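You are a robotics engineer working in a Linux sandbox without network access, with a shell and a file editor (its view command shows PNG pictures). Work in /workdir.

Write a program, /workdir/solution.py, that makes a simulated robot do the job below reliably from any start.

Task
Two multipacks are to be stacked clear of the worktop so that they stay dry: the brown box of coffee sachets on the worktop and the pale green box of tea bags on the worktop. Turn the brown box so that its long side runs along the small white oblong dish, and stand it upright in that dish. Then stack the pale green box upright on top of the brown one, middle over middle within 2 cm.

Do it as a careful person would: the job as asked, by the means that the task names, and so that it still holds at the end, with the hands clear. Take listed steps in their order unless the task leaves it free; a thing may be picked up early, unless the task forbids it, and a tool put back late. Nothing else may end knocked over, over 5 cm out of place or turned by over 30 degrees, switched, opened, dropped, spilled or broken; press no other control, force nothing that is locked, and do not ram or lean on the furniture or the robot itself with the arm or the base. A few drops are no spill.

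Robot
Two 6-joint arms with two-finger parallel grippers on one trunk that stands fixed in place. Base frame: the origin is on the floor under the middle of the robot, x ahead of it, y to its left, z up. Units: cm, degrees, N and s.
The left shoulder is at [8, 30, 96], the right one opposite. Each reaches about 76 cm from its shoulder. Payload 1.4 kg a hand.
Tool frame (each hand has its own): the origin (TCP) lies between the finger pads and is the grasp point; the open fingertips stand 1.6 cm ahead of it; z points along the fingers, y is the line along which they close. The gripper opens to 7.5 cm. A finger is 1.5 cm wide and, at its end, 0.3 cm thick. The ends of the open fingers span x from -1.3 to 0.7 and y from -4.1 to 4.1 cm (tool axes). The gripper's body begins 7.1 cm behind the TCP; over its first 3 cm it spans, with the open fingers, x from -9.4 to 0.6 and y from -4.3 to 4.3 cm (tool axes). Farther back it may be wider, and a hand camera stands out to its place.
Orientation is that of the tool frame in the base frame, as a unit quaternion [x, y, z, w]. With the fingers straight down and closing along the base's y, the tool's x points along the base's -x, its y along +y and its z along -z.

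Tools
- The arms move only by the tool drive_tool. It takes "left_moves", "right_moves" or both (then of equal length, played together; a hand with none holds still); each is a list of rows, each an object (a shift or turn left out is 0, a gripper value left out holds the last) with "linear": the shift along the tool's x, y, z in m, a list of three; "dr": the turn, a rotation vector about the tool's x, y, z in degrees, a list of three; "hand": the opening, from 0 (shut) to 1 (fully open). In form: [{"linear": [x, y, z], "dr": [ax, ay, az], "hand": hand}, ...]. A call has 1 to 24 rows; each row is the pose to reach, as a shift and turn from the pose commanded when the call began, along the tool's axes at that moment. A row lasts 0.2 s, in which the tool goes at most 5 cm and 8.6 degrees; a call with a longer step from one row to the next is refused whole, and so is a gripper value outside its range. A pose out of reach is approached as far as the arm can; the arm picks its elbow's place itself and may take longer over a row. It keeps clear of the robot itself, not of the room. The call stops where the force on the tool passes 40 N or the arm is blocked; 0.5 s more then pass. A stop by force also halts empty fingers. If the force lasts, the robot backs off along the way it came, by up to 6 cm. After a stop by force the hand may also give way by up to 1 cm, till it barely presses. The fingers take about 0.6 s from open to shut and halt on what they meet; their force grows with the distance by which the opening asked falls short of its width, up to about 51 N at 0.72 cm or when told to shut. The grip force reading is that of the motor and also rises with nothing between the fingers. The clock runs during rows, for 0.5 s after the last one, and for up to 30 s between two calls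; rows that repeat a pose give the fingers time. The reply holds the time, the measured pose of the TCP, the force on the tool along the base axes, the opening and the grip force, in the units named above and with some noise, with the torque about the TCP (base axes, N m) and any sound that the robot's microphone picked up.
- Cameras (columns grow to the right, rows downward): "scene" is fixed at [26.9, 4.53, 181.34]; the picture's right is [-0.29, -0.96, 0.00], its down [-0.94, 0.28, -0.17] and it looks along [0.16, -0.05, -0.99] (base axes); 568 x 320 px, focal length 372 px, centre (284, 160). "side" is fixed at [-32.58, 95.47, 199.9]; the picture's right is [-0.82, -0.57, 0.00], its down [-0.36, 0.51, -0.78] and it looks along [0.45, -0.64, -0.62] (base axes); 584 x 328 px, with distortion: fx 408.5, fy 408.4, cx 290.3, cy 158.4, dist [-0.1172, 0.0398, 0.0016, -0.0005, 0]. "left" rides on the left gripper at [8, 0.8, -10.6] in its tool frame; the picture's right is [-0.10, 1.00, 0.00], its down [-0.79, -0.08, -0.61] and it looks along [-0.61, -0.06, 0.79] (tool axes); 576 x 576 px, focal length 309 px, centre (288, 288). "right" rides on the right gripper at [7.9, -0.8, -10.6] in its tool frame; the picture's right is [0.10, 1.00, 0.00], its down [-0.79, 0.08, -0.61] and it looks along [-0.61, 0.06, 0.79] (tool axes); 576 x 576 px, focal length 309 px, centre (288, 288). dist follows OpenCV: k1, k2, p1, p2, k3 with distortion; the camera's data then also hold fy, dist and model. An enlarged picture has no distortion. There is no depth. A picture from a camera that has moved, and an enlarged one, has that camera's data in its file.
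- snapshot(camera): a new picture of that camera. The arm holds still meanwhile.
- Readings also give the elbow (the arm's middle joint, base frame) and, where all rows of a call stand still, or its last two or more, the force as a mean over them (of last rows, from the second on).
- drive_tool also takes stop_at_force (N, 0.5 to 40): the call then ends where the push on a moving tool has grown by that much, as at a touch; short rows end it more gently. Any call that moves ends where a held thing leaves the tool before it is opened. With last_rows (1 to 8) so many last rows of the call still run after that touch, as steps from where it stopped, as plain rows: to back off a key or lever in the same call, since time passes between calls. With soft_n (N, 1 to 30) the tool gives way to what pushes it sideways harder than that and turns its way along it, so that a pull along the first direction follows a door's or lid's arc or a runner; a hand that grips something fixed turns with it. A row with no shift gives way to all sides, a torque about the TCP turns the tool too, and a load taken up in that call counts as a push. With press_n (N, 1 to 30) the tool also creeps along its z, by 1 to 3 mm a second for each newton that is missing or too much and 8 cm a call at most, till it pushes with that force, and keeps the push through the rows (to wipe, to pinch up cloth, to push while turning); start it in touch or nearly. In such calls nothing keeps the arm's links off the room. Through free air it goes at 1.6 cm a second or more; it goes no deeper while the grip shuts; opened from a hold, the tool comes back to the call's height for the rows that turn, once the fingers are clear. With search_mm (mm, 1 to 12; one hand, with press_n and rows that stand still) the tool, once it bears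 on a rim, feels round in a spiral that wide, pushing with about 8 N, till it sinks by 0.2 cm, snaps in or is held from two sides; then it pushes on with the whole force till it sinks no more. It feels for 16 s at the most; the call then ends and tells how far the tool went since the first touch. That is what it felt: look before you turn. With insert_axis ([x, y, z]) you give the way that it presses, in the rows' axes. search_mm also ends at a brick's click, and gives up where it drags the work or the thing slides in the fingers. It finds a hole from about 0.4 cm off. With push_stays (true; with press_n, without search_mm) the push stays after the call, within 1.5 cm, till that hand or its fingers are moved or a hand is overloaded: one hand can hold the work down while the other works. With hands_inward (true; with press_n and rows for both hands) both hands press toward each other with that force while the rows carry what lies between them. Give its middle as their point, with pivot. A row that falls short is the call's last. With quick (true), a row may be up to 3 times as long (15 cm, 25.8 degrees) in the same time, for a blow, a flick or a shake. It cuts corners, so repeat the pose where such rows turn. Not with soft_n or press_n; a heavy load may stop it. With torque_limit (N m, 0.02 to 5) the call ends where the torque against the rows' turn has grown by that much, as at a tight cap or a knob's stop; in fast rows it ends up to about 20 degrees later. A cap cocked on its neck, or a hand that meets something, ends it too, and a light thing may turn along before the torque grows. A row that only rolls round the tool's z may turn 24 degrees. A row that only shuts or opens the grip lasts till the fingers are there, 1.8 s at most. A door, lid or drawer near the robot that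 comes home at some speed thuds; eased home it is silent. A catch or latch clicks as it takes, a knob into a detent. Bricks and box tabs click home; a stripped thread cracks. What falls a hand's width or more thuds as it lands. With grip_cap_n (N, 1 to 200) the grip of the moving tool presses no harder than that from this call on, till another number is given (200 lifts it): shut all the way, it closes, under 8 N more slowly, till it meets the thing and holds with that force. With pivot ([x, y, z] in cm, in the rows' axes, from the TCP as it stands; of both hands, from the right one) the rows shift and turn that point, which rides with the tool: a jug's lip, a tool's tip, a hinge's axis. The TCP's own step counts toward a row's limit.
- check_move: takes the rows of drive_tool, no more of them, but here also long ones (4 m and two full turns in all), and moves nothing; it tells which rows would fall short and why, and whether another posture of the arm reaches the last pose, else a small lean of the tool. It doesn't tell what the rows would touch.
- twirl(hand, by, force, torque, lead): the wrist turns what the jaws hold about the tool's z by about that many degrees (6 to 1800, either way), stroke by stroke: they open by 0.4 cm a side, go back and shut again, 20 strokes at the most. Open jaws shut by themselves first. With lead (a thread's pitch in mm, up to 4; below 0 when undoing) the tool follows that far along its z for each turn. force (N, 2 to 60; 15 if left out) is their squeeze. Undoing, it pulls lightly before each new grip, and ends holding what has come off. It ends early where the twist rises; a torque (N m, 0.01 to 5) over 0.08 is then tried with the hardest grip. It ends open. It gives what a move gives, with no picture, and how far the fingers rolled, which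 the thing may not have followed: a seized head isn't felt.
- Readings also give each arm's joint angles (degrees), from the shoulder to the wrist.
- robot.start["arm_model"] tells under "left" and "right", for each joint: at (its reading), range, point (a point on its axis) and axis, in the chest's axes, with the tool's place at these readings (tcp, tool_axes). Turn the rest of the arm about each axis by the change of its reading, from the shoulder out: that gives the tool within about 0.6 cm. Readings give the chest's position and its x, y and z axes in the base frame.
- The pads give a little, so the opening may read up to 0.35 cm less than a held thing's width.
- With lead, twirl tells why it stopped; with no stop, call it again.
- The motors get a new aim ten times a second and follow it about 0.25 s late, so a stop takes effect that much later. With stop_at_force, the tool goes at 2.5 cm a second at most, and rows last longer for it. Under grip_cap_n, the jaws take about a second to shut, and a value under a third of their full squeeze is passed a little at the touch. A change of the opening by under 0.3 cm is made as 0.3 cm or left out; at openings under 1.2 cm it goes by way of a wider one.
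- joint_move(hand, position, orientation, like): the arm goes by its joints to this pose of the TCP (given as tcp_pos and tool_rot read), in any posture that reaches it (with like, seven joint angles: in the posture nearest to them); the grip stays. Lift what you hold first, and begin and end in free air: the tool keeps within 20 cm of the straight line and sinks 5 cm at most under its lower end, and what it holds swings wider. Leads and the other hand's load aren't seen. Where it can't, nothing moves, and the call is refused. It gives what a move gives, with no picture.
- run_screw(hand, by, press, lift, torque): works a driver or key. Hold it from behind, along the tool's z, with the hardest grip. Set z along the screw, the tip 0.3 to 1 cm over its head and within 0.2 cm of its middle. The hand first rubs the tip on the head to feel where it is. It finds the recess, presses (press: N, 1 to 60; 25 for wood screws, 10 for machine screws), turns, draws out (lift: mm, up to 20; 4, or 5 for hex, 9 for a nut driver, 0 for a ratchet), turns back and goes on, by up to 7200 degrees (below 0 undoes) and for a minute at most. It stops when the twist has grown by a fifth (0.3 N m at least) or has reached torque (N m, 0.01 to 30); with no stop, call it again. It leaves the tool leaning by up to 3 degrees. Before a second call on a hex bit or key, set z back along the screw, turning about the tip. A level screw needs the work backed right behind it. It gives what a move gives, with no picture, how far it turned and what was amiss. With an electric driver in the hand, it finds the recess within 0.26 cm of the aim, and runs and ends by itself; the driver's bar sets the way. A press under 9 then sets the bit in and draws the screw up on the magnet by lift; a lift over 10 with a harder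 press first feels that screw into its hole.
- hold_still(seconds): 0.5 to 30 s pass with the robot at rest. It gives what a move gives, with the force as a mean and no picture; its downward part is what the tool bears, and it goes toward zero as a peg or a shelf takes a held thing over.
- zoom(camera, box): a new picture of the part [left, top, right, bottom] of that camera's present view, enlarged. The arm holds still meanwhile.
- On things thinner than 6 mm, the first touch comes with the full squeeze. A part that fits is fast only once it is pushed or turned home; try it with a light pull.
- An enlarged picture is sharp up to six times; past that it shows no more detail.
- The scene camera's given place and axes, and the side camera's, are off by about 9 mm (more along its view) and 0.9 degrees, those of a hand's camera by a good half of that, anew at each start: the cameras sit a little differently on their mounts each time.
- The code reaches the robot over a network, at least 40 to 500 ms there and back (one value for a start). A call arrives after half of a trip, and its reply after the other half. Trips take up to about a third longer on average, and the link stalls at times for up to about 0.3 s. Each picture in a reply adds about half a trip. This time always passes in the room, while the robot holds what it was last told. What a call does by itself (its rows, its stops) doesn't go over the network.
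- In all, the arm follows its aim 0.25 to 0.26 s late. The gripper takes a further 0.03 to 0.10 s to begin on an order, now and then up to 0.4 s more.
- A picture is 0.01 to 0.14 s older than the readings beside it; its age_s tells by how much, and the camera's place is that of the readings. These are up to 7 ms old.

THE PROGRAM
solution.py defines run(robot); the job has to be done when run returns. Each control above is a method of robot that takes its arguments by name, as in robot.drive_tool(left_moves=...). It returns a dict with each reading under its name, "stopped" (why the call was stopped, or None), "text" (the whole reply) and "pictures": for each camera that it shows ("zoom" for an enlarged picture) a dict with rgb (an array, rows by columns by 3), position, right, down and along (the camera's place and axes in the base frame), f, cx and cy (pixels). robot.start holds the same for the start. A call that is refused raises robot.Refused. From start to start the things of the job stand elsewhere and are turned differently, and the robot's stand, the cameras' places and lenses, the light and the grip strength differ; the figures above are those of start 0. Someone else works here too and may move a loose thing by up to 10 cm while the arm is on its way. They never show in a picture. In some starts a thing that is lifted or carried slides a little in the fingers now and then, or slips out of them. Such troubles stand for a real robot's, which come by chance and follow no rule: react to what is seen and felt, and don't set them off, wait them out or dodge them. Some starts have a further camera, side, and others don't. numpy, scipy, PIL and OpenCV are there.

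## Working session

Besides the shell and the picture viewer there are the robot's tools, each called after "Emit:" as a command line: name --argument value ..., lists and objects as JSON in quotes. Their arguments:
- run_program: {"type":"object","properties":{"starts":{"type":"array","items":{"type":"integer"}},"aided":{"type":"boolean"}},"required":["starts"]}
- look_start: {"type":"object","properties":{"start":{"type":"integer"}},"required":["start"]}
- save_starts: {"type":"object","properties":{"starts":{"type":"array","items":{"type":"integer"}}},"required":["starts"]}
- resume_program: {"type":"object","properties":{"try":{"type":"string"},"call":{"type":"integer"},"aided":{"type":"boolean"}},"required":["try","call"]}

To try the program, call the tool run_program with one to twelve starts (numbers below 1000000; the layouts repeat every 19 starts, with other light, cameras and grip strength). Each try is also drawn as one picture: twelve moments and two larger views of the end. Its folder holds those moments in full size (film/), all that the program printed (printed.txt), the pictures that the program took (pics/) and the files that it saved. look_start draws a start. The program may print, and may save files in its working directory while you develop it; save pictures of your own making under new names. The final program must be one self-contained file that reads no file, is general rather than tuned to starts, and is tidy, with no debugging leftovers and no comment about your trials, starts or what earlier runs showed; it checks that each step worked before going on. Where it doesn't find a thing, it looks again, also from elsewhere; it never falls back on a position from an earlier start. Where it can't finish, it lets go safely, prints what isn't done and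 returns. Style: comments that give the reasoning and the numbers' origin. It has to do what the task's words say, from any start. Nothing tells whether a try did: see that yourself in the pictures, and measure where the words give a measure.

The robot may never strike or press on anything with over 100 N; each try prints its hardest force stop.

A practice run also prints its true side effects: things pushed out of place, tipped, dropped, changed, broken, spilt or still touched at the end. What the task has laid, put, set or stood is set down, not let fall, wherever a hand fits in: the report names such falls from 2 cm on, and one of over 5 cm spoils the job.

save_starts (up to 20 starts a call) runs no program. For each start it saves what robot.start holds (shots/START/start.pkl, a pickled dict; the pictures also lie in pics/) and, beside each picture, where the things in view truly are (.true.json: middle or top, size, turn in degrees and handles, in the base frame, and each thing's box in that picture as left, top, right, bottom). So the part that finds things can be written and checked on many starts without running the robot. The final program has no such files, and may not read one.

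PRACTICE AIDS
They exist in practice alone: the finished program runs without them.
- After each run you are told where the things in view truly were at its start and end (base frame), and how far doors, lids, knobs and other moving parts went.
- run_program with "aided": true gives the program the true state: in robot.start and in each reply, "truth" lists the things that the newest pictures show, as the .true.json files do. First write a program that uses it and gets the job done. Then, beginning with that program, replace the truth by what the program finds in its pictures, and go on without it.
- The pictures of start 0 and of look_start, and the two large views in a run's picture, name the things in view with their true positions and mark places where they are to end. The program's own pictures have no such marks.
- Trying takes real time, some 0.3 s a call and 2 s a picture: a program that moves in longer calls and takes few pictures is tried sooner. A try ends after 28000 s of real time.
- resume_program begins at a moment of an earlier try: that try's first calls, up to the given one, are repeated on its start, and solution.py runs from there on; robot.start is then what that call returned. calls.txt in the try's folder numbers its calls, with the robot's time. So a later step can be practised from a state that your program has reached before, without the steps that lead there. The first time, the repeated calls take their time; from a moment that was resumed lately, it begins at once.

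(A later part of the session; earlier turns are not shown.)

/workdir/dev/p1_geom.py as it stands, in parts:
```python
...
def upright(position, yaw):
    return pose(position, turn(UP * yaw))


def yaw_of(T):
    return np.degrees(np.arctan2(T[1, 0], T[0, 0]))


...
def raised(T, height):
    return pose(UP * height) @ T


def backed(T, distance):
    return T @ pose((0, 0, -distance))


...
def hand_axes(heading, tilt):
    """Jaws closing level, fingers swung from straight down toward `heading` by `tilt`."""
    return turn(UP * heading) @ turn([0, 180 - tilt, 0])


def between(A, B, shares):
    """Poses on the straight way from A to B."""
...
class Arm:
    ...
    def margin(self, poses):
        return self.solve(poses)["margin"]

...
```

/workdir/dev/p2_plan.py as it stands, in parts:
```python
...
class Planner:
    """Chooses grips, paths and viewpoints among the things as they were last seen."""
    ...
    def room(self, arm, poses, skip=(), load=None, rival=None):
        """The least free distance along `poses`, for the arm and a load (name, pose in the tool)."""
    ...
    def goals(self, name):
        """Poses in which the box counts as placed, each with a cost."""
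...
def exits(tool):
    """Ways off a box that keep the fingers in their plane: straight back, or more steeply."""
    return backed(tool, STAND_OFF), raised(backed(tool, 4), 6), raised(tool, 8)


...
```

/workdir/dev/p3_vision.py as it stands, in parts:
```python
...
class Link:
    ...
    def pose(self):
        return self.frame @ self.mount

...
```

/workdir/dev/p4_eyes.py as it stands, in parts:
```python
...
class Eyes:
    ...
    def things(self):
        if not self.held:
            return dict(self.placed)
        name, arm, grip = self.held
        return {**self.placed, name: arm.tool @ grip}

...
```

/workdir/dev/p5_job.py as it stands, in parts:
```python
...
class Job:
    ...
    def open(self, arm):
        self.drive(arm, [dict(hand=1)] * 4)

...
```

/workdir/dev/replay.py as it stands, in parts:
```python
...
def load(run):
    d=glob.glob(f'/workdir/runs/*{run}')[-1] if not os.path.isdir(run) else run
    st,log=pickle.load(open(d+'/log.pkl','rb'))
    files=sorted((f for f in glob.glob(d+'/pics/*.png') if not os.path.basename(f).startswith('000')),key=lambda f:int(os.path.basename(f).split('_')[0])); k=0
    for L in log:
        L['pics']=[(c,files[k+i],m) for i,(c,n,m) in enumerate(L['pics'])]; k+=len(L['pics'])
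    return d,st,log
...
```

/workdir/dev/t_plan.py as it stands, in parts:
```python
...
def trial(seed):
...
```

```bash
cd /workdir/dev; cat p4_eyes.py; cat x_log.py; cat t_plan.py; cat summ.py
```

```text
# How far a pose may be off: cm along, then degrees about its x, y and z.
FIRM = (0.2, 0.2, 0.1, 0.2, 0.2, 1.5)     # standing where it has been seen well
FRESH = (1, 1, 0.3, 0.2, 0.2, 6)          # standing, to be measured anew
LOOSE = (1, 1, 0.7, 6, 6, 5)              # just let go of: it may lean
GRIPPED = (0.8, 0.3, 0.8, 0.8, 7, 0.8)    # tool axes: it can slide only in the pads' plane
UPRIGHT = 4.0           # a box with one edge on the dish's rim leans by 9 degrees or more


class Fit:
    """The things' and the cameras' poses that best explain a set of pictures."""

    def __init__(self, views, links, slack=0):
        self.links = links
        for view in views:
            view.link.set(np.zeros(6))
        unknowns = [*links.values(), *(view.link for view in views)]
        # Each thing is first looked for in each picture alone, then all are fitted together.
        rough = [(link, match) for name, link in links.items() for view in views
                 for _, match in spot(view, name, [link.pose], self.others(name),
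                                      view.reach + slack)]
        for tolerance in (20, 6, 2, 1):
            adjust(unknowns, rough, tolerance)
        for near in (0.5, 0.3, 0.3):
            self.matches = {name: self.find_matches(views, name, near) for name in links}
            adjust(unknowns, [(links[name], match) for name in links
                              for match in self.matches[name] if trusted(match, 0.45)])
        self.things = {name: link.pose for name, link in links.items()}
        self.frames = {view.name: view.link.frame for view in views}
        self.strain = sum(np.sum((view.link.change / view.link.spread) ** 2) for view in views)

    def others(self, name):
        return [(other, link.pose) for other, link in self.links.items() if other != name]

    def find_matches(self, views, name, reach):
        # Cupboards and glare can hide a thing from the fixed camera, so its "no" doesn't count.
        matches = [find_match(view, name, self.links[name].pose, self.others(name), reach)
                   for view in views]
        return [match for match in matches
                if match and (match["view"].name != "scene" or trusted(match, 0.5))]

    def total(self, name, key):
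        return sum(match[key] for match in self.matches.get(name, ()))

    def evidence(self):
        """What is borne out by the pictures, less 0.6 of what should show and doesn't.

        Cameras that had to be moved by six spreads to fit take away as much as half an outline.
        """
        return sum(1.6 * self.total(name, "borne") - 0.6 * self.total(name, "shown")
                   for name in self.links) - self.strain / 72

    def doubts(self, name):
        """Whether too much is lacking of what the pictures should show of the thing."""
        return self.total(name, "borne") < 0.7 * self.total(name, "shown") - 0.1

    def witnesses(self, name):
        return {match["view"].name for match in self.matches.get(name, ()) if trusted(match)}

    def sees(self, name):
        return bool(self.witnesses(name)) and not self.doubts(name)

    def is_sure(self, name):
        """Whether there is enough of the thing to fix its pose; a dish has no print to add."""
        return self.sees(name) and self.total(name, "borne") > (0.8 if name == "dish" else 1.5)


class Eyes:
    """Keeps the poses of the things, and the cameras' errors, up to date."""

    def __init__(self, robot, arms):
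        self.robot, self.arms = robot, arms
        self.placed, self.spreads, self.anchors = {}, {}, {}
        self.held = None                # (name, arm, the box's pose in the tool frame)
        self.spots = []                 # where things have stood
        self.scene = camera_pose(robot.start["pictures"]["scene"])
        # How far each camera has gone since it last had things in view (cm, or 2 degrees).
        self.unchecked = dict(left=100, right=100, scene=100)
        self.looked_from = {arm.name: arm.reading for arm in arms}

    @property
    def things(self):
        if not self.held:
            return dict(self.placed)
        name, arm, grip = self.held
        return {**self.placed, name: arm.tool @ grip}

    def holds(self, name):
        return self.held is not None and self.held[0] == name

    def hand_view(self, arm):
        picture = self.robot.snapshot(camera=arm.name)["pictures"][arm.name]
        # A hand's error changes with its posture: hardly over a short step, wholly over a long way.
        way = np.dot(gap(self.looked_from[arm.name], arm.reading), (1, 0.5))
        self.looked_from[arm.name] = arm.reading
        way = self.unchecked[arm.name] = min(self.unchecked[arm.name] + way, 60)
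        spread = np.repeat((0.2 + way / 120, 0.5 + way / 24), 3)
        link = Link(arm.tool, spread, inverse(arm.reading) @ camera_pose(picture))
        others = [other for other in self.arms if other is not arm]
        return View(arm.name, picture, link, others, finger_corners(arm.width))

    def scene_view(self):
        """The fixed camera's picture, enlarged round the things once they are known."""
        whole = self.robot.start["pictures"]["scene"]
        box = full = np.tile(whole["rgb"].shape[1::-1], 2) * [0, 0, 1, 1]
        if len(self.things) == len(SIZE):
            corners = np.concatenate([T[:3, 3] + OUTLINE * [24, 24, 18] for T in self.things.values()])
            local = apply(inverse(self.scene), corners)
            pixels = whole["f"] * local[:, :2] / local[:, 2:] + [whole["cx"], whole["cy"]]
            box = np.clip([*pixels.min(0), *pixels.max(0)], 0, np.tile(full[2:], 2))
        if min(box[2:] - box[:2]) < 40:
            box = full
        picture = self.robot.zoom(camera="scene", box=[int(v) for v in box])["pictures"]["zoom"]
        spread = np.full(6, 0.2 + min(self.unchecked["scene"], 60) / 150)
        return View("scene", picture, Link(self.scene, spread), self.arms)

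    def standing(self, name, T):
        """The nearest pose in which the thing stands upright on what is under it."""
        level = WORKTOP
        if name != "dish":
            level = np.clip(T[2, 3], WORKTOP, WORKTOP + 0.6)       # the hob lies 0.6 cm proud
            for under, height in (("dish", DISH_FLOOR), ("brown", BOX_HEIGHT)):
                if under != name and under in self.placed:
                    top = raised(self.placed[under], height)
                    if gap(top, T)[0] < 3.5:
                        level = top[2, 3]
        return upright([*T[:2, 3], level], yaw_of(T))

    def fit(self, views, things, spreads, slack=0):
        # Each fit starts from a thing's surveyed pose, so that small errors don't add up.
        things = {name: self.anchors[name] if spreads[name] == FIRM else T
                  for name, T in things.items()}
        links = {name: Link(T if spreads[name] == LOOSE else self.standing(name, T), spreads[name])
                 for name, T in things.items()}
        if self.held:
            name, arm, _ = self.held
            hand = next(view.link for view in views if view.name == arm.name)
            links[name] = Link(np.eye(4), GRIPPED, inverse(arm.tool) @ things[name], hand)
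        return Fit(views, links, slack)

    def search(self, views, name, others):
        """The likeliest poses of an upright thing on the worktop, or of the upper box in place."""
        places = [(x, y, WORKTOP) for x in range(24, 85, 6) for y in range(-42, 43, 6)]
        places = np.array(places + [T[:3, 3] + UP * BOX_HEIGHT for other, T in others
                                    if (name, other) == ("green", "brown")])
        if self.spreads.get(name) == FIRM:
            # It may have been moved by 10 cm; the grid adds half a mesh.
            places = places[np.linalg.norm(places[:, :2] - self.placed[name][:2, 3], axis=1) < 15]
        found = []
        for view in views:
            # Only places with some of the right colour about them are worth an outline.
            coarse = cv2.blur(view.maps[name] * view.unfingered, (25, 25))
            local = apply(inverse(view.link.pose), places + UP * SIZE[name][2] / 2)
            likely = (local[:, 2] > 8) & (lookup(coarse, view.project(local)) > 0.08)
            guesses = [upright(place, yaw) for place in places[likely] for yaw in range(0, 180, 20)]
            found += [(match["support"] ** 2 * match["borne"], self.standing(name, T))
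                      for T, match in spot(view, name, guesses, others, 3.6, tries=8)
                      if match["borne"] > 0.45 and lean_of(T) < 12]
        distinct = []
        for _, T in sorted(found, key=lambda option: -option[0]):
            if not any(gap(T, U)[0] < 1.5 and abs(skew(yaw_of(T), yaw_of(U))) < 8 for U in distinct):
                distinct.append(T)
        return distinct[:5]

    def slides(self, views, others):
        """The likeliest poses of the held box if it has slid down and swung between the pads."""
        name, arm, grip = self.held
        guesses = [raised(arm.tool @ pose(rotation=turn([0, swing, 0])) @ grip, -drop)
                   for swing in range(-36, 37, 12) for drop in (0, 1.5, 3, 4.5)]
        scores = [sum(best_shift(view, name, T, others, 0.8)[0] for view in views) for T in guesses]
        return [guesses[k] for k in np.argsort(scores)[-4:]]

    def expected(self, fit):
        """The things as a fit has them; the held one where it sits in the hand as last known."""
        if not self.held:
            return fit.things
        name, arm, _ = self.held
        return {**fit.things, name: arm.tool @ inverse(fit.frames[arm.name]) @ fit.things[name]}

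    def look(self, arms=None, sought=()):
        """Fit everything in new pictures, by these arms' cameras or by all; returns the fit.

        Things that should show and don't are looked for elsewhere, and so are those of
        the things `sought` that are merely out of sight.
        """
        views = [self.hand_view(arm) for arm in arms or self.arms]
        views += [] if arms else [self.scene_view()]
        best = self.fit(views, self.things, self.spreads)
        if self.held and (best.doubts(self.held[0]) or not best.witnesses(self.held[0])):
            slid = [self.fit(views, {**self.things, self.held[0]: T}, self.spreads)
                    for T in self.slides(views, best.others(self.held[0]))]
            best = max([best, *slid], key=Fit.evidence)
        for name in ("green", "brown", "dish"):
            missed = best.doubts(name) and best.total(name, "shown") > 0.8
            if not self.holds(name) and (missed or name in sought and not best.sees(name)):
                # A thing is taken to have moved only if that fits clearly better.
                needed = best.evidence() + 0.35
                things, spreads = self.expected(best), {**self.spreads, name: FRESH}
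                for T in self.search(views, name, best.others(name)):
                    fit = self.fit(views, {**things, name: T}, spreads, slack=1.6)
                    if fit.evidence() > needed and fit.sees(name):
                        best, needed, self.spreads = fit, fit.evidence(), spreads
        self.adopt(best)
        return best

    def survey(self):
        """Measure all that stands on the worktop anew; returns the fit."""
        self.spreads = {name: FRESH if spread == FIRM else spread
                        for name, spread in self.spreads.items()}
        return self.look(sought=SIZE)

    def adopt(self, fit):
        self.scene = fit.frames.get("scene", self.scene)
        for arm in self.arms:
            if arm.name in fit.frames:
                arm.error = inverse(arm.reading) @ fit.frames[arm.name]
        for camera in fit.frames:
            # Two standing things fix a camera's pose, and one does in part.
            count = sum(camera in fit.witnesses(name) for name in fit.things
                        if not (self.holds(name) and camera == self.held[1].name))
            self.unchecked[camera] *= max(0, 1 - count / 2)
        for name, T in fit.things.items():
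            if self.holds(name):
                self.grasp(name, self.held[1], T)
            elif fit.sees(name):
                self.placed[name] = T
                if self.spreads[name] != FIRM and fit.is_sure(name) and lean_of(T) < UPRIGHT:
                    self.spreads[name], self.anchors[name] = FIRM, T
                    self.spots.append(T[:3, 3])

    def grasp(self, name, arm, T):
        """Note a box at T in the shut jaws, which square it up and bring it to their middle."""
        grip = inverse(arm.tool) @ T
        across = np.array([0, np.sign(grip[1, 1]), 0])
        up = grip[:3, 2] * [1, 0, 1] / np.hypot(grip[0, 2], grip[2, 2])
        axes = np.column_stack([np.cross(across, up), across, up])
        # The camera's mount is off by some millimetres, and so is the middle as it sees it.
        aside = np.clip(grip[1, 3], -0.6, 0.6) if self.held else 0
        self.held = name, arm, pose((grip[0, 3], aside, grip[2, 3]), axes)
        self.placed.pop(name, None)
        self.spreads[name] = LOOSE

    def let_go(self):
        self.placed, self.held = self.things, None


# ---- development only
import pickle as _pk, time as _tm, traceback as _tb
_LOG=[]; _TXT=[]; _ST=dict(pics=[],truth={},n=0,t=0)
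def _say(*a): _TXT.append(' '.join(str(x) for x in a))
np.set_printoptions(precision=1,suppress=True,linewidth=200)
class _Rec:
    def __init__(s,r): s.r=r; s.start=r.start; s.Refused=r.Refused; s.note(r.start)
    def note(s,r):
        for t in r.get('truth',[]):
            k={'instant coffee box':'brown','lotus tea box':'green','soap dish':'dish'}.get(t['name'])
            if k and 'centre' in t: _ST['truth'][k]=(np.array(t['centre'],float),t['yaw'],t['tilt'])
        if 't' in r: _ST['t']=r['t']; _ST['read']={k:v for k,v in r.items() if k not in('pictures','truth','text','arm_model')}
        return r
    def drive_tool(s,**k):
        _ST['n']+=1; r=s.note(s.r.drive_tool(**k))
        if r['stopped'] or 'sound' in r: _say('   #%d STOP'%_ST['n'],r['stopped'],r.get('sound'))
        return r
    def pic(s,r,c,key):
        _ST['n']+=1; _ST['pics'].append((c,_ST['n'],{k:v for k,v in r['pictures'][key].items() if k!='rgb'})); return s.note(r)
    def snapshot(s,camera): return s.pic(s.r.snapshot(camera=camera),camera,camera)
    def zoom(s,camera,box): return s.pic(s.r.zoom(camera=camera,box=box),camera,'zoom')
def _report(eyes,fit,truth):
    o=' '.join((k[0]+':'+''.join(sorted(c[0] for c in fit.witnesses(k)))+'?'*int(fit.doubts(k))+'%.1f'%fit.total(k,'borne')).ljust(8) for k in SIZE)
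    for k,T in eyes.things.items():
        if k in truth: c,y,t=truth[k]; o+=' %s%s %.0f'%(k[0],apply(T,UP[None]*SIZE[k][2]/2)[0]-c,skew(yaw_of(T),y))+(' L%.0f/%d'%(lean_of(T),t) if t>1 or lean_of(T)>2 else '')
    return o
_look=Eyes.look
def _look2(s,arms=None,sought=()):
    before=dict(placed=dict(s.placed),spreads=dict(s.spreads),held=s.held and (s.held[0],s.held[1].name,s.held[2]),scene=s.scene,anchors=dict(s.anchors),unchecked=dict(s.unchecked),looked_from=dict(s.looked_from),errors=[a.error for a in s.arms])
    _ST['pics']=[]; t=_tm.process_time(); fit=_look(s,arms,sought); t=_tm.process_time()-t
    _LOG.append(dict(before=before,arms=arms and [a.name for a in arms],sought=list(sought),pics=_ST['pics'],read=_ST['read'],truth=dict(_ST['truth']),tag=_ST.get('tag')))
    _say('  L%d #%d %.1fs'%(len(_LOG)-1,_ST['n'],t),_report(s,fit,_ST['truth']))
    return fit
Eyes.look=_look2
def _wrap(name):
    f=getattr(Job,name)
    def g(s,*a):
        _ST['tag']=name; p=a[0] if a and isinstance(a[0],dict) else None
        _say('#%d t=%.0f'%(_ST['n'],_ST['t']),name,*([p['name'],p['arm'].name,p['final'],'tilt %.0f'%(180-lean_of(p['grip'])),p['goal'][:3,3],'%.0f'%yaw_of(p['goal'])] if p and name=='pick' else []))
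        try: r=f(s,*a)
        except Trouble as e: _say('   TROUBLE',e); raise
        if name=='touch_down': _say('   ->',r)
        return r
    setattr(Job,name,g)
for _n in('survey','pick','carry','set_down','touch_down','release','back_off','give_up'): _wrap(_n)
_follow=Job.follow
def _follow2(s,arm,way,speed):
    A=arm.tool; _follow(s,arm,way,speed)
    _say('     #%d %s go %.1f/%.0f miss %s/%.1f w%.2f m%.0f'%(_ST['n'],arm.name[0],*gap(A,way[-1]),(arm.tool-way[-1])[:3,3],gap(arm.tool,way[-1])[1],arm.width,arm.margin(arm.reading)[0]))
Job.follow=_follow2
_run=run
def run(robot):
    try: _run(_Rec(robot))
    except Exception: _say(_tb.format_exc()); print(_tb.format_exc()[-600:])
    finally:
        print('t=%.0f calls=%d'%(_ST['t'],_ST['n']))
        st=dict(robot.start); st['pictures']={'scene':st['pictures']['scene']}
        _pk.dump((st,_LOG),open('log.pkl','wb')); open('trace.txt','w').write('\n'.join(_TXT)+'\n')
import pickle,sys,time
for f in('p1_geom','p2_plan'): exec(open(f'/workdir/dev/{f}.py').read())
from kin import things as truth
def ht(T): return np.round([np.degrees(np.arctan2(T[1,2],T[0,2])),np.degrees(np.arccos(-T[2,2]))])
def trial(seed):
    rng=np.random.default_rng(seed); s=seed%38
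    st=pickle.load(open(f'/workdir/shots/{s}/start.pkl','rb')); th=truth(s)
    W={k:upright(th[n]['centre'][:2]+[th[n]['foot_top_z'][0]],th[n]['yaw']) for k,n in(('brown','instant coffee box'),('green','lotus tea box'),('dish','soap dish'))}
    spots=[T[:3,3] for T in W.values()]
    k=rng.choice(list(W))
    while True:
        a=rng.uniform(0,2*np.pi); r=rng.uniform(4,10); T=upright(W[k][:3,3]+[r*np.cos(a),r*np.sin(a),0],yaw_of(W[k])+rng.uniform(-25,25))
        if all(box_distance(apply(T,OUTLINE*SIZE[k]),U,SIZE[m]).min()>1 and gap(T,U)[0]>8 for m,U in W.items() if m!=k): break
    W[k]=T; spots.append(T[:3,3]); info='%d %s '%(seed,k)+' '.join('%s%s%.0f'%(m[0],U[:2,3].round(),yaw_of(U)) for m,U in W.items())
    arms=[Arm(n,st) for n in('left','right')]; P=Planner(arms,W,spots,[])
    for a in arms: a.reading=P.rest(a)
    placed=False
    for n in range(7):
        try: p=P.next_move(placed)
        except Trouble as e: return 'FAIL plan placed=%s n=%d '%(placed,n)+info
        v=P.viewpoint(p); a=p['arm']; o=P.other(a)
        if P.free_way(o,o.reading,v): o.reading=v
        else: return 'FAIL view '+info
        if not P.free_way(a,a.reading,backed(p['source']@p['grip'],STAND_OFF)): return 'FAIL way %s '%p['name']+info
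        W[p['name']]=p['goal']; a.reading=p['goal']@p['grip']; a.reading=P.way_out(a,[p['name']])
        for b in(a,o,a):
            if P.free_way(b,b.reading,P.rest(b)): b.reading=P.rest(b)
        if any(gap(b.reading,P.rest(b))[0]>1 for b in arms): return 'FAIL rest '+info
        if p['final']:
            if placed: return 'ok %d'%(n+1)
            placed=True
    return 'FAIL loop '+info
if __name__=='__main__':
    for seed in (range(int(sys.argv[1]),int(sys.argv[2])) if len(sys.argv)==3 else map(int,sys.argv[2:])): print(trial(seed),flush=True)
import sys,glob,re,pickle,numpy as np
for a in sys.argv[1:]:
  for d in sorted(glob.glob('/workdir/runs/'+a),key=lambda p:(p.split('/')[-1][:3],int(p.split('start')[-1]))):
    t=open(d+'/trace.txt').read().split('\n'); o=[]
    for l in t:
        m=re.match(r'#\d+ t=(\d+) pick (\w)\w+ (\w)\w+ (\w)\w+ tilt (\d+)',l)
        if m: o.append('%s%s%s%s'%(m[2].upper() if m[4]=='T' else m[2],m[3],m[5],''))
        elif 'TROUBLE' in l and (not o or o[-1]!='!'+l[11:40]): o.append('!'+l[11:40])
        elif 'STOP' in l: o.append(l.strip()[:60])
        elif '-> False' in l: o.append('x')
    L=[l for l in t if l.startswith('  L')]
    lean=max([int(x) for l in L for x in re.findall(r' L\d+/(\d+)',l)]+[0]); slow=[float(l.split()[2][:-1]) for l in L]
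    print(d.split('/')[-1].replace('_start',':'),' '.join(o)[:230],'| looks',len(L),'doubt',sum('?' in l for l in L),'slow',sum(s>1 for s in slow),'lean',lean)
```

```bash
cd /workdir/dev; export OMP_NUM_THREADS=1; time python3 t_plan.py x 8 43 60 80 116 138 165 166 184 207 230 256 273 276 280 283 284; python3 summ.py '00[4-8]*' | cut -c1-200
```

```text
FAIL plan placed=False n=1 8 dish b[ 63. -17.]-135 g[54.  5.]-135 d[56. -9.]-87
FAIL plan placed=True n=2 43 green b[ 63. -10.]-135 g[73. 20.]-118 d[57.  4.]128
FAIL plan placed=False n=0 60 brown b[67. -9.]-110 g[57. 12.]-135 d[49. -8.]-14
FAIL plan placed=False n=1 80 dish b[ 60. -13.]-135 g[57. 10.]-135 d[56. -0.]-25
FAIL plan placed=False n=1 116 brown b[ 60. -20.]-112 g[44.  8.]-135 d[35. -4.]-3
FAIL plan placed=True n=2 138 green b[ 63. -10.]-135 g[71. 12.]-113 d[57.  4.]128
FAIL plan placed=False n=0 165 green b[ 60. -13.]-135 g[54.  1.]-113 d[45.  2.]70
FAIL plan placed=False n=0 166 dish b[ 60. -13.]-135 g[59. 15.]-135 d[57. -2.]99
FAIL plan placed=False n=0 184 green b[ 60. -13.]-135 g[53.  1.]-124 d[45.  2.]70
FAIL plan placed=False n=0 207 brown b[ 66. -23.]-118 g[57.  9.]-135 d[52. -9.]-169
FAIL plan placed=False n=0 230 green b[ 53. -13.]-135 g[35.  7.]-110 d[35. -4.]-3
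FAIL plan placed=True n=1 256 green b[60. -6.]-135 g[69. 14.]-137 d[49.  4.]89
FAIL plan placed=False n=1 273 brown b[ 59. -24.]-116 g[51.  9.]-135 d[40. -2.]52
FAIL plan placed=True n=1 276 green b[ 56. -10.]-135 g[66. 21.]-117 d[37. -3.]-121
FAIL plan placed=True n=1 280 green b[ 60. -13.]-135 g[58.  6.]-121 d[50.  1.]102
FAIL plan placed=False n=0 283 brown b[ 59. -21.]-115 g[57.  9.]-135 d[52. -9.]-169
FAIL plan placed=False n=1 284 brown b[ 64. -16.]-114 g[51.  9.]-135 d[43.  0.]46
real	1m11.269s
user	1m11.151s
sys	0m0.080s
Traceback (most recent call last):
  File "/workdir/dev/summ.py", line 4, in <module>
    t=open(d+'/trace.txt').read().split('\n'); o=[]
      ~~~~^^^^^^^^^^^^^^^^
FileNotFoundError: [Errno 2] No such file or directory: '/workdir/runs/004_start0/trace.txt'
```

```bash
cd /workdir/dev; ls ../runs | tr '\n' ' '; echo; python3 summ.py '00[678]*' | cut -c1-220; for d in ../runs/00[678]*; do grep -h -i -E "moved|slid|slip" $d/*.txt 2>/dev/null | grep -v TROUBLE | head -3; done | sort | uniq -c | head; ls ../runs/008_start4
```

```text
003_start0 004_start0 004_start7 005_start1 005_start2 005_start5 005_start6 006_start0 007_start1 007_start10 007_start11 007_start12 007_start2 007_start3 007_start4 007_start5 007_start6 007_start7 007_start8 007_start9 008_start13 008_start14 008_start15 008_start16 008_start17 008_start18 008_start19 008_start20 008_start21 008_start22 008_start4 008_start7 
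006:0 Br50 Gr45 | looks 29 doubt 0 slow 1 lean 2
007:1 gr50 Br50 Gl40 | looks 40 doubt 0 slow 2 lean 5
007:2 gr50 !the green box is not where it gr50 Br50 !the brown box is not seen in  Gl50 | looks 47 doubt 2 slow 1 lean 19
007:3 Br55 Gr60 !the place for the green box i | looks 33 doubt 4 slow 2 lean 5
007:4 gr70 !the green box is not where it gr70 !the green box is not where it gr70 !the green box is not where it gr70 !the green box is not where it gr75 x !no free way for the left hand | looks 24 doubt 3 slow 6 lean 2
007:5 gl75 br55 Bl70 Gl60 | looks 51 doubt 1 slow 1 lean 2
007:6 Br50 Gl50 | looks 26 doubt 0 slow 1 lean 4
007:7 gr50 Br50 Gr50 !the green box is not where it Gr50 !the green box is not where it Gr50 !the green box is not where it Gr50 !the green box is not where it Gr50 !the green box is not where it Gr50 !the green box is n
007:8 gr55 !the green box is not where it gr60 x Br50 Gr65 | looks 43 doubt 0 slow 2 lean 0
007:9 gl55 Br50 Gl55 | looks 39 doubt 0 slow 1 lean 0
007:10 Br50 Gl55 | looks 26 doubt 0 slow 1 lean 2
007:11 Br50 Gl50 !the green box is not where it Gr75 | looks 32 doubt 3 slow 2 lean 4
007:12 gr50 Br50 Gr45 | looks 41 doubt 1 slow 1 lean 2
008:4 gr60 gl50 Br65 !the dish is not seen !not found standing: the dish Br60 !the dish is not seen !not found standing: the dish Br60 !the dish is not seen !not found standing: the dish | looks 123 doubt 2 slow 1 lean 2
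008:7 gr50 Br50 Gr50 | looks 49 doubt 2 slow 1 lean 0
008:13 Br50 Gr60 | looks 32 doubt 3 slow 1 lean 4
008:14 gl60 Br70 Gl60 | looks 44 doubt 0 slow 1 lean 2
008:15 Br50 Gr60 | looks 32 doubt 0 slow 1 lean 4
008:16 gr50 Br50 Gr40 | looks 45 doubt 2 slow 2 lean 2
008:17 Br50 Gr55 | looks 30 doubt 0 slow 1 lean 3
008:18 gr50 Br50 Gl40 | looks 48 doubt 0 slow 2 lean 4
008:19 Br50 Gr45 | looks 34 doubt 0 slow 1 lean 2
008:20 gr60 Br50 Gl50 | looks 53 doubt 0 slow 1 lean 7
008:21 gr50 Br50 Gl50 | looks 46 doubt 3 slow 1 lean 5
008:22 Br50 Gr60 | looks 32 doubt 0 slow 1 lean 4
calls.txt
film
film.png
log.pkl
pics
printed.txt
solution.py
trace.txt
```

```bash
cd /workdir/dev; export OMP_NUM_THREADS=1; cat > t_why.py <<'E'
import t_plan as tp,sys,numpy as np
from t_plan import *
orig=tp.Planner.next_move
def nm(s,placed):
    try: return orig(s,placed)
    except tp.Trouble:
        print('  things',' '.join('%s%s%.0f'%(m[0],U[:3,3].round(),tp.yaw_of(U)) for m,U in s.things.items()))
        name='green' if placed else 'brown'
        for what,Ts in(('src',[s.things[name]]),('goal',[g for g,_ in s.goals(name)])):
            best=[]
            for arm in s.arms:
              for T in Ts:
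                for h in(0,180):
                  for tilt in range(-40,95,5):
                    for short in(0,1.5,2.5):
                      g=tp.upright((0,0,0),h)@tp.pose((-short,0,np.interp(tilt,(65,80),(9.5,11))),tp.hand_axes(0,tilt)); t=T@g
                      for clear in([tp.backed(t,10)] if what=='src' else tp.exits(t)):
                        P=np.array([t,*tp.between(t,clear,(.5,1)),tp.raised(t,3.5)]); m=arm.margin(P).min()
                        if m>0:
                          r=s.room(arm,P,skip=(name,)); best.append((min(m/5,r/1.5),arm.name[0],h,tilt,short,round(m,1),round(r,1)))
            best.sort(reverse=True); print('  ',name,what,[(round(b[0],1),*b[1:]) for b in best[:2]] if best else None)
        raise
tp.Planner.next_move=nm
np.set_printoptions(legacy='1.25')
for seed in map(int,sys.argv[1:]): print(trial(seed))
E
python3 t_why.py 8 43 60 80 116 138 165 166 184 207 230 256 273 276 280 283 284 2>&1 | cut -c1-150
```

```text
  things b[ 63. -17.  81.]-135 g[54.  5. 80.]-165 d[56. -9. 80.]-87
   brown src [(3.6, 'r', 180, 70, 2.5, 39.8, 5.3), (3.5, 'r', 180, 65, 2.5, 43.2, 5.2)]
   brown goal [(0.7, 'r', 180, 85, 0, 3.4, 3.0), (0.7, 'r', 0, 85, 0, 3.4, 3.0)]
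FAIL plan placed=False n=1 8 dish b[ 63. -17.]-135 g[54.  5.]-135 d[56. -9.]-87
  things b[57.  4. 80.]128 g[73. 20. 80.]-118 d[57.  4. 80.]128
   green src None
   green goal [(7.0, 'r', 180, 80, 2.5, 58.5, 10.4), (7.0, 'r', 180, 80, 2.5, 54.5, 10.4)]
FAIL plan placed=True n=2 43 green b[ 63. -10.]-135 g[73. 20.]-118 d[57.  4.]128
  things b[67. -9. 81.]-110 g[57. 12. 80.]-135 d[49. -8. 80.]-14
   brown src [(-0.2, 'r', 180, 90, 0, 14.3, -0.3), (-0.4, 'r', 180, 85, 0, 15.5, -0.6)]
   brown goal [(4.9, 'r', 180, 55, 2.5, 46.1, 7.3), (4.9, 'r', 180, 55, 2.5, 43.6, 7.3)]
FAIL plan placed=False n=0 60 brown b[67. -9.]-110 g[57. 12.]-135 d[49. -8.]-14
  things b[ 60. -13.  81.]-135 g[57. 10. 80.]165 d[56. -0. 80.]-25
   brown src [(4.3, 'r', 180, 60, 2.5, 50.6, 6.5), (4.1, 'r', 180, 55, 2.5, 54.1, 6.2)]
   brown goal [(1.0, 'l', 0, 35, 1.5, 11.2, 1.5), (1.0, 'l', 0, 35, 1.5, 8.2, 1.5)]
FAIL plan placed=False n=1 80 dish b[ 60. -13.]-135 g[57. 10.]-135 d[56. -0.]-25
  things b[ 60. -20.  81.]-112 g[44.  8. 80.]-90 d[35. -4. 80.]-3
   brown src [(-0.3, 'r', 180, 40, 0, 4.6, -0.4), (-0.4, 'r', 0, -25, 1.5, 1.4, -0.6)]
   brown goal [(4.7, 'r', 180, 40, 1.5, 41.6, 7.0), (4.7, 'r', 0, 40, 1.5, 41.6, 7.0)]
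FAIL plan placed=False n=1 116 brown b[ 60. -20.]-112 g[44.  8.]-135 d[35. -4.]-3
  things b[57.  4. 80.]128 g[71. 12. 80.]-113 d[57.  4. 80.]128
   green src None
   green goal [(7.0, 'r', 180, 80, 2.5, 58.4, 10.4), (7.0, 'r', 180, 80, 2.5, 54.6, 10.4)]
FAIL plan placed=True n=2 138 green b[ 63. -10.]-135 g[71. 12.]-113 d[57.  4.]128
  things b[ 60. -13.  81.]-135 g[54.  1. 80.]-113 d[45.  2. 80.]70
   brown src [(4.3, 'r', 180, 60, 2.5, 50.6, 6.5), (4.1, 'r', 180, 55, 2.5, 54.1, 6.2)]
   brown goal [(0.7, 'r', 0, 75, 2.5, 45.5, 1.0), (0.7, 'r', 0, 75, 2.5, 41.2, 1.0)]
FAIL plan placed=False n=0 165 green b[ 60. -13.]-135 g[54.  1.]-113 d[45.  2.]70
  things b[ 60. -13.  81.]-135 g[59. 15. 80.]-135 d[57. -2. 80.]99
   brown src [(4.3, 'r', 180, 60, 2.5, 50.6, 6.5), (4.1, 'r', 180, 55, 2.5, 54.1, 6.2)]
   brown goal [(0.9, 'r', 180, 85, 0, 4.3, 2.0), (0.9, 'r', 0, 85, 0, 4.3, 2.0)]
FAIL plan placed=False n=0 166 dish b[ 60. -13.]-135 g[59. 15.]-135 d[57. -2.]99
  things b[ 60. -13.  81.]-135 g[53.  1. 80.]-124 d[45.  2. 80.]70
   brown src [(4.3, 'r', 180, 60, 2.5, 50.6, 6.4), (4.1, 'r', 180, 55, 2.5, 54.1, 6.1)]
   brown goal [(0.1, 'r', 0, 75, 2.5, 45.5, 0.2), (0.1, 'r', 0, 75, 2.5, 41.2, 0.2)]
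FAIL plan placed=False n=0 184 green b[ 60. -13.]-135 g[53.  1.]-124 d[45.  2.]70
  things b[ 66. -23.  81.]-118 g[57.  9. 80.]-135 d[52. -9. 80.]-169
   brown src [(-2.8, 'r', 180, 90, 0, 6.6, -4.1), (-3.2, 'r', 180, 90, 1.5, 4.9, -4.8)]
   brown goal [(4.9, 'r', 180, 55, 2.5, 56.5, 7.3), (4.9, 'r', 180, 55, 2.5, 56.5, 7.3)]
FAIL plan placed=False n=0 207 brown b[ 66. -23.]-118 g[57.  9.]-135 d[52. -9.]-169
  things b[ 53. -13.  81.]-135 g[35.  7. 80.]-110 d[35. -4. 80.]-3
   brown src [(5.6, 'r', 180, 55, 2.5, 52.1, 8.4), (5.3, 'r', 180, 55, 1.5, 53.5, 8.0)]
   brown goal [(1.2, 'l', 0, 90, 2.5, 9.9, 1.8), (1.2, 'l', 180, 90, 2.5, 9.9, 1.8)]
FAIL plan placed=False n=0 230 green b[ 53. -13.]-135 g[35.  7.]-110 d[35. -4.]-3
  things b[49.  4. 80.]-91 g[69. 14. 80.]-137 d[49.  4. 80.]89
   green src [(0.4, 'r', 180, 75, 2.5, 4.0, 0.6), (0.4, 'l', 180, 75, 2.5, 2.0, 0.6)]
   green goal [(7.0, 'l', 180, 80, 2.5, 43.2, 10.4), (7.0, 'l', 180, 80, 2.5, 38.5, 10.4)]
FAIL plan placed=True n=1 256 green b[60. -6.]-135 g[69. 14.]-137 d[49.  4.]89
  things b[ 59. -24.  81.]-116 g[51.  9. 80.]-105 d[40. -2. 80.]52
   brown src [(-0.2, 'r', 180, 35, 0, 2.1, -0.3), (-0.5, 'r', 0, -25, 2.5, 1.6, -0.8)]
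   brown goal [(4.9, 'r', 180, 55, 2.5, 41.2, 7.3), (4.9, 'r', 180, 55, 2.5, 41.2, 7.3)]
FAIL plan placed=False n=1 273 brown b[ 59. -24.]-116 g[51.  9.]-135 d[40. -2.]52
  things b[37. -3. 80.]-121 g[66. 21. 80.]-117 d[37. -3. 80.]-121
   green src None
   green goal [(6.9, 'l', 180, 80, 2.5, 38.0, 10.3), (6.9, 'l', 0, 80, 2.5, 38.0, 10.3)]
FAIL plan placed=True n=1 276 green b[ 56. -10.]-135 g[66. 21.]-117 d[37. -3.]-121
  things b[50.  1. 80.]-78 g[58.  6. 80.]-121 d[50.  1. 80.]102
   green src [(-0.0, 'r', 180, 45, 0, 0.0, -0.0), (-0.3, 'r', 180, 40, 2.5, 0.6, -0.5)]
   green goal [(7.0, 'r', 180, 80, 2.5, 54.3, 10.4), (7.0, 'r', 180, 80, 2.5, 50.6, 10.4)]
FAIL plan placed=True n=1 280 green b[ 60. -13.]-135 g[58.  6.]-121 d[50.  1.]102
  things b[ 59. -21.  81.]-115 g[57.  9. 80.]-135 d[52. -9. 80.]-169
   brown src [(0.6, 'r', 180, 35, 0, 4.3, 0.9), (0.3, 'r', 180, 35, 1.5, 6.1, 0.5)]
   brown goal [(4.9, 'r', 180, 55, 2.5, 56.5, 7.3), (4.9, 'r', 180, 55, 2.5, 56.5, 7.3)]
FAIL plan placed=False n=0 283 brown b[ 59. -21.]-115 g[57.  9.]-135 d[52. -9.]-169
  things b[ 64. -16.  81.]-114 g[51.  9. 80.]-105 d[43.  0. 80.]46
   brown src [(-0.0, 'r', 180, 90, 0, 9.5, -0.1), (-0.3, 'r', 180, 90, 1.5, 7.8, -0.4)]
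   brown goal [(4.9, 'r', 180, 55, 2.5, 47.7, 7.3), (4.9, 'r', 180, 55, 2.5, 47.7, 7.3)]
FAIL plan placed=False n=1 284 brown b[ 64. -16.]-114 g[51.  9.]-135 d[43.  0.]46
```

```bash
cd /workdir/dev; cat > moved.py <<'E'
import sys,glob,pickle,numpy as np
np.set_printoptions(precision=1,suppress=True)
for d in sorted(sum([glob.glob('/workdir/runs/'+a) for a in sys.argv[1:]],[])):
    try: st,L=pickle.load(open(d+'/log.pkl','rb'))
    except Exception: continue
    prev=None; was=None
    for i,l in enumerate(L):
        if not isinstance(l,dict) or 'truth' not in l: break
        held=l['before'].get('held'); held=held and held[0]
        if prev:
            for k,v in l['truth'].items():
                if k in prev and k!=held and k!=was and np.linalg.norm(v[0]-prev[k][0])>1:
                    print(d.split('/')[-1],'L',i,l.get('tag'),k,prev[k][0],'->',v[0],'d=%.1f'%np.linalg.norm(v[0]-prev[k][0]),'turn %.0f tilt %.0f'%((v[1]-prev[k][1]+90)%180-90,v[2]))
        prev=l['truth']; was=held
E
python3 moved.py '00[5-8]*'
```

```text
(no output)
```

```bash
cd /workdir/dev; python3 - <<'E'
import pickle
st,L=pickle.load(open('/workdir/runs/007_start8/log.pkl','rb'))
print(len(L),L[0].keys() if isinstance(L[0],dict) else type(L[0]))
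for l in L[:8]: print(l['tag'],l['truth'])
E
grep -v '^     #' ../runs/007_start8/trace.txt | head -14 | cut -c1-170;  grep -v '^     #' ../runs/007_start11/trace.txt | grep -B3 -A3 TROUBLE | cut -c1-170
```

```text
43 dict_keys(['before', 'arms', 'sought', 'pics', 'read', 'truth', 'tag'])
survey {'brown': (array([ 63.2, -16.7,  87.1]), -135.0, 0), 'green': (array([54.4,  5.4, 86.5]), -135.0, 0), 'dish': (array([50.6, -8.4, 80.8]), -101.0, 0)}
pick {'brown': (array([ 63.2, -16.7,  87.1]), -135.0, 0), 'green': (array([54.4,  5.4, 86.5]), -135.0, 0), 'dish': (array([50.6, -8.4, 80.8]), -101.0, 0)}
survey {'brown': (array([ 63.2, -16.7,  87.1]), -135.0, 0), 'green': (array([54.4,  5.4, 86.5]), -135.0, 0), 'dish': (array([50.6, -8.4, 80.8]), -101.0, 0)}
pick {'brown': (array([ 63.2, -16.7,  87.1]), -135.0, 0), 'green': (array([54.4,  5.4, 86.5]), -135.0, 0), 'dish': (array([50.6, -8.4, 80.8]), -101.0, 0)}
pick {'brown': (array([ 63.2, -16.7,  87.1]), -135.0, 0), 'green': (array([54.4,  5.4, 86.5]), -135.0, 0), 'dish': (array([50.6, -8.4, 80.8]), -101.0, 0)}
pick {'brown': (array([ 63.2, -16.7,  87.1]), -135.0, 0), 'green': (array([54.4,  5.4, 86.5]), -135.0, 0), 'dish': (array([50.6, -8.4, 80.8]), -101.0, 0)}
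pick {'brown': (array([ 63.2, -16.7,  87.1]), -135.0, 0), 'green': (array([54.4,  5.4, 86.5]), -135.0, 0), 'dish': (array([50.6, -8.4, 80.8]), -101.0, 0)}
pick {'brown': (array([ 63.2, -16.7,  87.1]), -135.0, 0), 'green': (array([54.4,  5.4, 86.5]), -135.0, 0), 'dish': (array([50.6, -8.4, 80.8]), -101.0, 0)}
#2 t=9 survey
  L0 #5 8.6s b:lrs4.1 g:lrs4.2 d:lrs2.9 g[ 0.9 -0.9 -0. ] 5 b[ 0.7 -1.1 -0.2] -2 d[ 0.6 -1.   0.1] -2
#6 t=23 pick green right False tilt 55 [55.3  4.5 80. ] -10
  L1 #9 3.0s b:0.2    g:l2.7   d:l0.5   g[ 0.7 -0.5 -0.3] 3 b[ 0.7 -1.1 -0.2] -2 d[ 0.8 -1.  -0.1] -0
   TROUBLE the green box is not where it was
#9 t=27 back_off
#11 t=36 survey
  L2 #16 0.3s b:lrs4.1 g:lrs4.2 d:lrs2.9 g[ 0.8 -0.7  0.2] -1 b[ 0.5 -0.8  0.3] -1 d[ 0.5 -0.7  0.4] -0
#17 t=47 pick green right False tilt 60 [55.2  4.7 80.2] -16
  L3 #20 0.3s b:l0.7   g:lr2.9  d:l0.5   g[ 0.7 -0.5  0.1] -0 b[ 0.5 -0.9 -0. ] -1 d[ 0.5 -0.8  0.1] -1
  L4 #25 0.2s b:l0.7   g:lr3.0  d:l0.5   g[ 0.7 -0.4  0.1] 0 b[ 0.6 -0.9 -0.1] -1 d[ 0.4 -0.8  0.1] -1
  L5 #28 0.1s b:0.0    g:r1.0   d:0.0    g[ 0.7 -0.4  0.1] -0 b[ 0.6 -0.9 -0.1] -1 d[ 0.4 -0.8  0.1] -1
  L6 #31 0.1s b:0.0    g:r0.9   d:0.0    g[ 0.7 -0.4  0.1] -0 b[ 0.6 -0.9 -0.1] -1 d[ 0.4 -0.8  0.1] -1
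  L7 #34 0.1s b:0.0    g:r0.9   d:0.0    g[ 0.7 -0.4  0.1] -0 b[ 0.6 -0.9 -0.1] -1 d[ 0.4 -0.8  0.1] -1
  L14 #69 0.2s b:r1.9   g:lr2.7  d:0.1    g[0.9 0.4 0.2] -1 d[1.  0.4 0. ] -2 b[0.6 0.4 0. ] -0
  L15 #72 0.1s b:0.0    g:l1.2   d:0.0    g[0.9 0.4 0.2] -1 d[1.  0.4 0. ] -2 b[0.6 0.4 0. ] -0
  L16 #75 1.2s b:0.0    g:?0.6   d:0.0    g[0.9 0.4 0.2] -1 d[1.  0.4 0. ] -2 b[0.6 0.4 0. ] -0
   TROUBLE the green box is not where it was
#75 t=80 back_off
#77 t=86 survey
  L17 #82 0.3s b:lrs4.4 g:lrs3.1 d:lrs2.2 g[ 0.4 -0.1  0.2] -0 d[0.5 0.  0.1] -0 b[ 0.5  0.1 -0. ] 0
```

```bash
cd /workdir/dev; cat > moved.py <<'E'
import sys,glob,pickle,numpy as np
np.set_printoptions(precision=1,suppress=True)
N={'instant coffee box':'brown','lotus tea box':'green','soap dish':'dish'}
for d in sorted(sum([glob.glob('/workdir/runs/'+a) for a in sys.argv[1:]],[])):
    try: st,L=pickle.load(open(d+'/log.pkl','rb'))
    except Exception: continue
    if not isinstance(st,dict): continue
    prev={N[t['name']]:(np.array(t['centre'],float),t['yaw'],t['tilt']) for t in st.get('truth',[]) if t['name'] in N and 'centre' in t}; was=None
    for i,l in enumerate(L):
        if not isinstance(l,dict) or 'truth' not in l: break
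        held=l['before'].get('held'); held=held and held[0]
        for k,v in l['truth'].items():
            if k in prev and k!=held and k!=was and np.linalg.norm(v[0]-prev[k][0])>1:
                print(d.split('/')[-1],'L',i,l.get('tag'),k,prev[k][0],'->',v[0],'d=%.1f'%np.linalg.norm(v[0]-prev[k][0]),'turn %.0f tilt %.0f'%((v[1]-prev[k][1]+90)%180-90,v[2]))
        prev=l['truth']; was=held
E
python3 moved.py '00[3-8]*'; ls ../runs/005_start1; cat ../runs/005_start*/printed.txt | grep -i -n -E "moved|somebody|someone" | head
```

```text
calls.txt
film
film.png
log.pkl
pics
printed.txt
solution.py
33:Refused: row 1 steps farther than a row can; nothing moved
```

```bash
cd /workdir/runs; for d in 003_start0 004_start0 004_start7 005_start1 005_start2 005_start5 005_start6; do echo == $d; head -c 900 $d/printed.txt | cut -c1-200 | head -8; done; python3 - <<'E'
import pickle
x=pickle.load(open('/workdir/runs/005_start2/log.pkl','rb')); print(type(x),len(x), type(x[0]), x[0].keys() if isinstance(x[0],dict) else '')
E
```

```text
== 003_start0
left 7 2.0 None err [ 0.08  0.1  -0.55] [0.16 0.6  0.66] [0.3, 0.1, -2.5] []
right 7 2.0 None err [ 0.05 -0.09 -0.48] [-0.2   0.95 -0.67] [2.7, -0.5, -0.4] []
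t: 2.0
left_tcp_pos: [38.08, 29.1, 100.45]
left_tool_rot: [0.123, 0.978, -0.021, 0.167]
left_contact_force: [0.3, 0.1, -2.5]
left_wrist_torque: [0.03, 0.0, 0.04]
left_width: 7.5
== 004_start0
brown right True 0.2
  settle 1 [0.14 0.27]
  settle 2 [0.17 0.08]
  jaws 0 4.42 29.6 None
  after grip [ 0.1 -0.1  0. ] 0 -1.0
  lifted [-1.1 -0.5  0.9] 4 4.42
  settle 1 [0.06 0.5 ]
  hover err [-0.3  0.6  0.5] 1.0 tilt 2 4.42 31.3
== 004_start7
green right False 0.1
  settle 1 [0.18 0.06]
  settle 1 [0.24 0.38]
  jaws 0 4.43 27.2 None
  after grip [ 0.3 -0.4  0.1] 3 -2.0
  lifted [-0.6 -1.2  0.4] 5 4.43
  settle 1 [0.16 0.06]
  hover err [ 0.1  0.6 -0.2] 2.0 tilt 5 4.43 33.5
== 005_start1
green right False 0.7
  settle 1 [0.1  0.23]
  settle 1 [0.1  0.16]
  jaws 0 0.0 3.1 None
  after grip [4.7 3.7 0. ] 0 -19.0
    lift 1.2 [0.03 0.04 0.28] 0.4 [-1.9, -2.2, -2.3]
    lift 1.5 [0.02 0.13 1.05] 0.4 [0.9, -0.5, -4.2]
    lift 3.0 [ 0.04 -0.07  3.26] 0.2 [0.9, 0.4, -1.6]
== 005_start2
green right False 0.4
  settle 1 [0.09 0.33]
  settle 2 [0.1  0.12]
  jaws 0 4.45 30.6 None
  after grip [-0.1  0.1  0. ] 1 0.0
    lift 1.2 [-0.09 -0.1   0.06] 0.4 [-2.5, -1.3, -2.8]
    lift 1.5 [-0.42 -0.36  0.26] 2.6 [6.0, 5.4, -2.3]
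    lift 3.0 [-0.35 -0.34  2.31] 1.5 [2.2, 0.4, -5.5]
== 005_start5
green left False 4.4
  settle 1 [0.05 0.14]
  settle 1 [0.09 0.23]
  jaws 0 4.41 28.3 None
  after grip [ 0.1 -0.1  0. ] 0 -2.0
    lift 1.2 [-0.16  0.06  0.2 ] 1.6 [6.4, -3.1, -0.9]
    lift 1.5 [-0.2  -0.01  0.28] 1.8 [1.8, -1.1, -3.7]
    lift 3.0 [-0.1  -0.11  1.42] 1.3 [-4.0, 2.4, -5.0]
== 005_start6
brown right True 0.2
  settle 2 [0.21 0.33]
  settle 1 [0.06 0.27]
  jaws 0 4.41 27.7 None
  after grip [ 0.1 -0.1  0. ] 0 0.0
    lift 1.2 [-0.25 -0.04  0.15] 1.2 [-3.4, -0.8, -2.6]
    lift 1.5 [-0.43 -0.07  0.23] 2.1 [-1.6, -0.7, -4.0]
    lift 3.0 [-0.25 -0.09  2.59] 0.7 [-3.6, -0.3, -5.9]
<class 'tuple'> 2 <class 'dict'> dict_keys(['stopped', 'text', 't', 'left_tcp_pos', 'left_tool_rot', 'left_contact_force', 'left_wrist_torque', 'left_width', 'left_grasp_force', 'left_joint angles', 'left_elbow', 'right_tcp_pos', 'right_tool_rot', 'right_contact_force', 'right_wrist_torque', 'right_width', 'right_grasp_force', 'right_joint angles', 'right_elbow', 'chest position', 'chest axes', 'truth', 'pictures', 'arm_model'])
```

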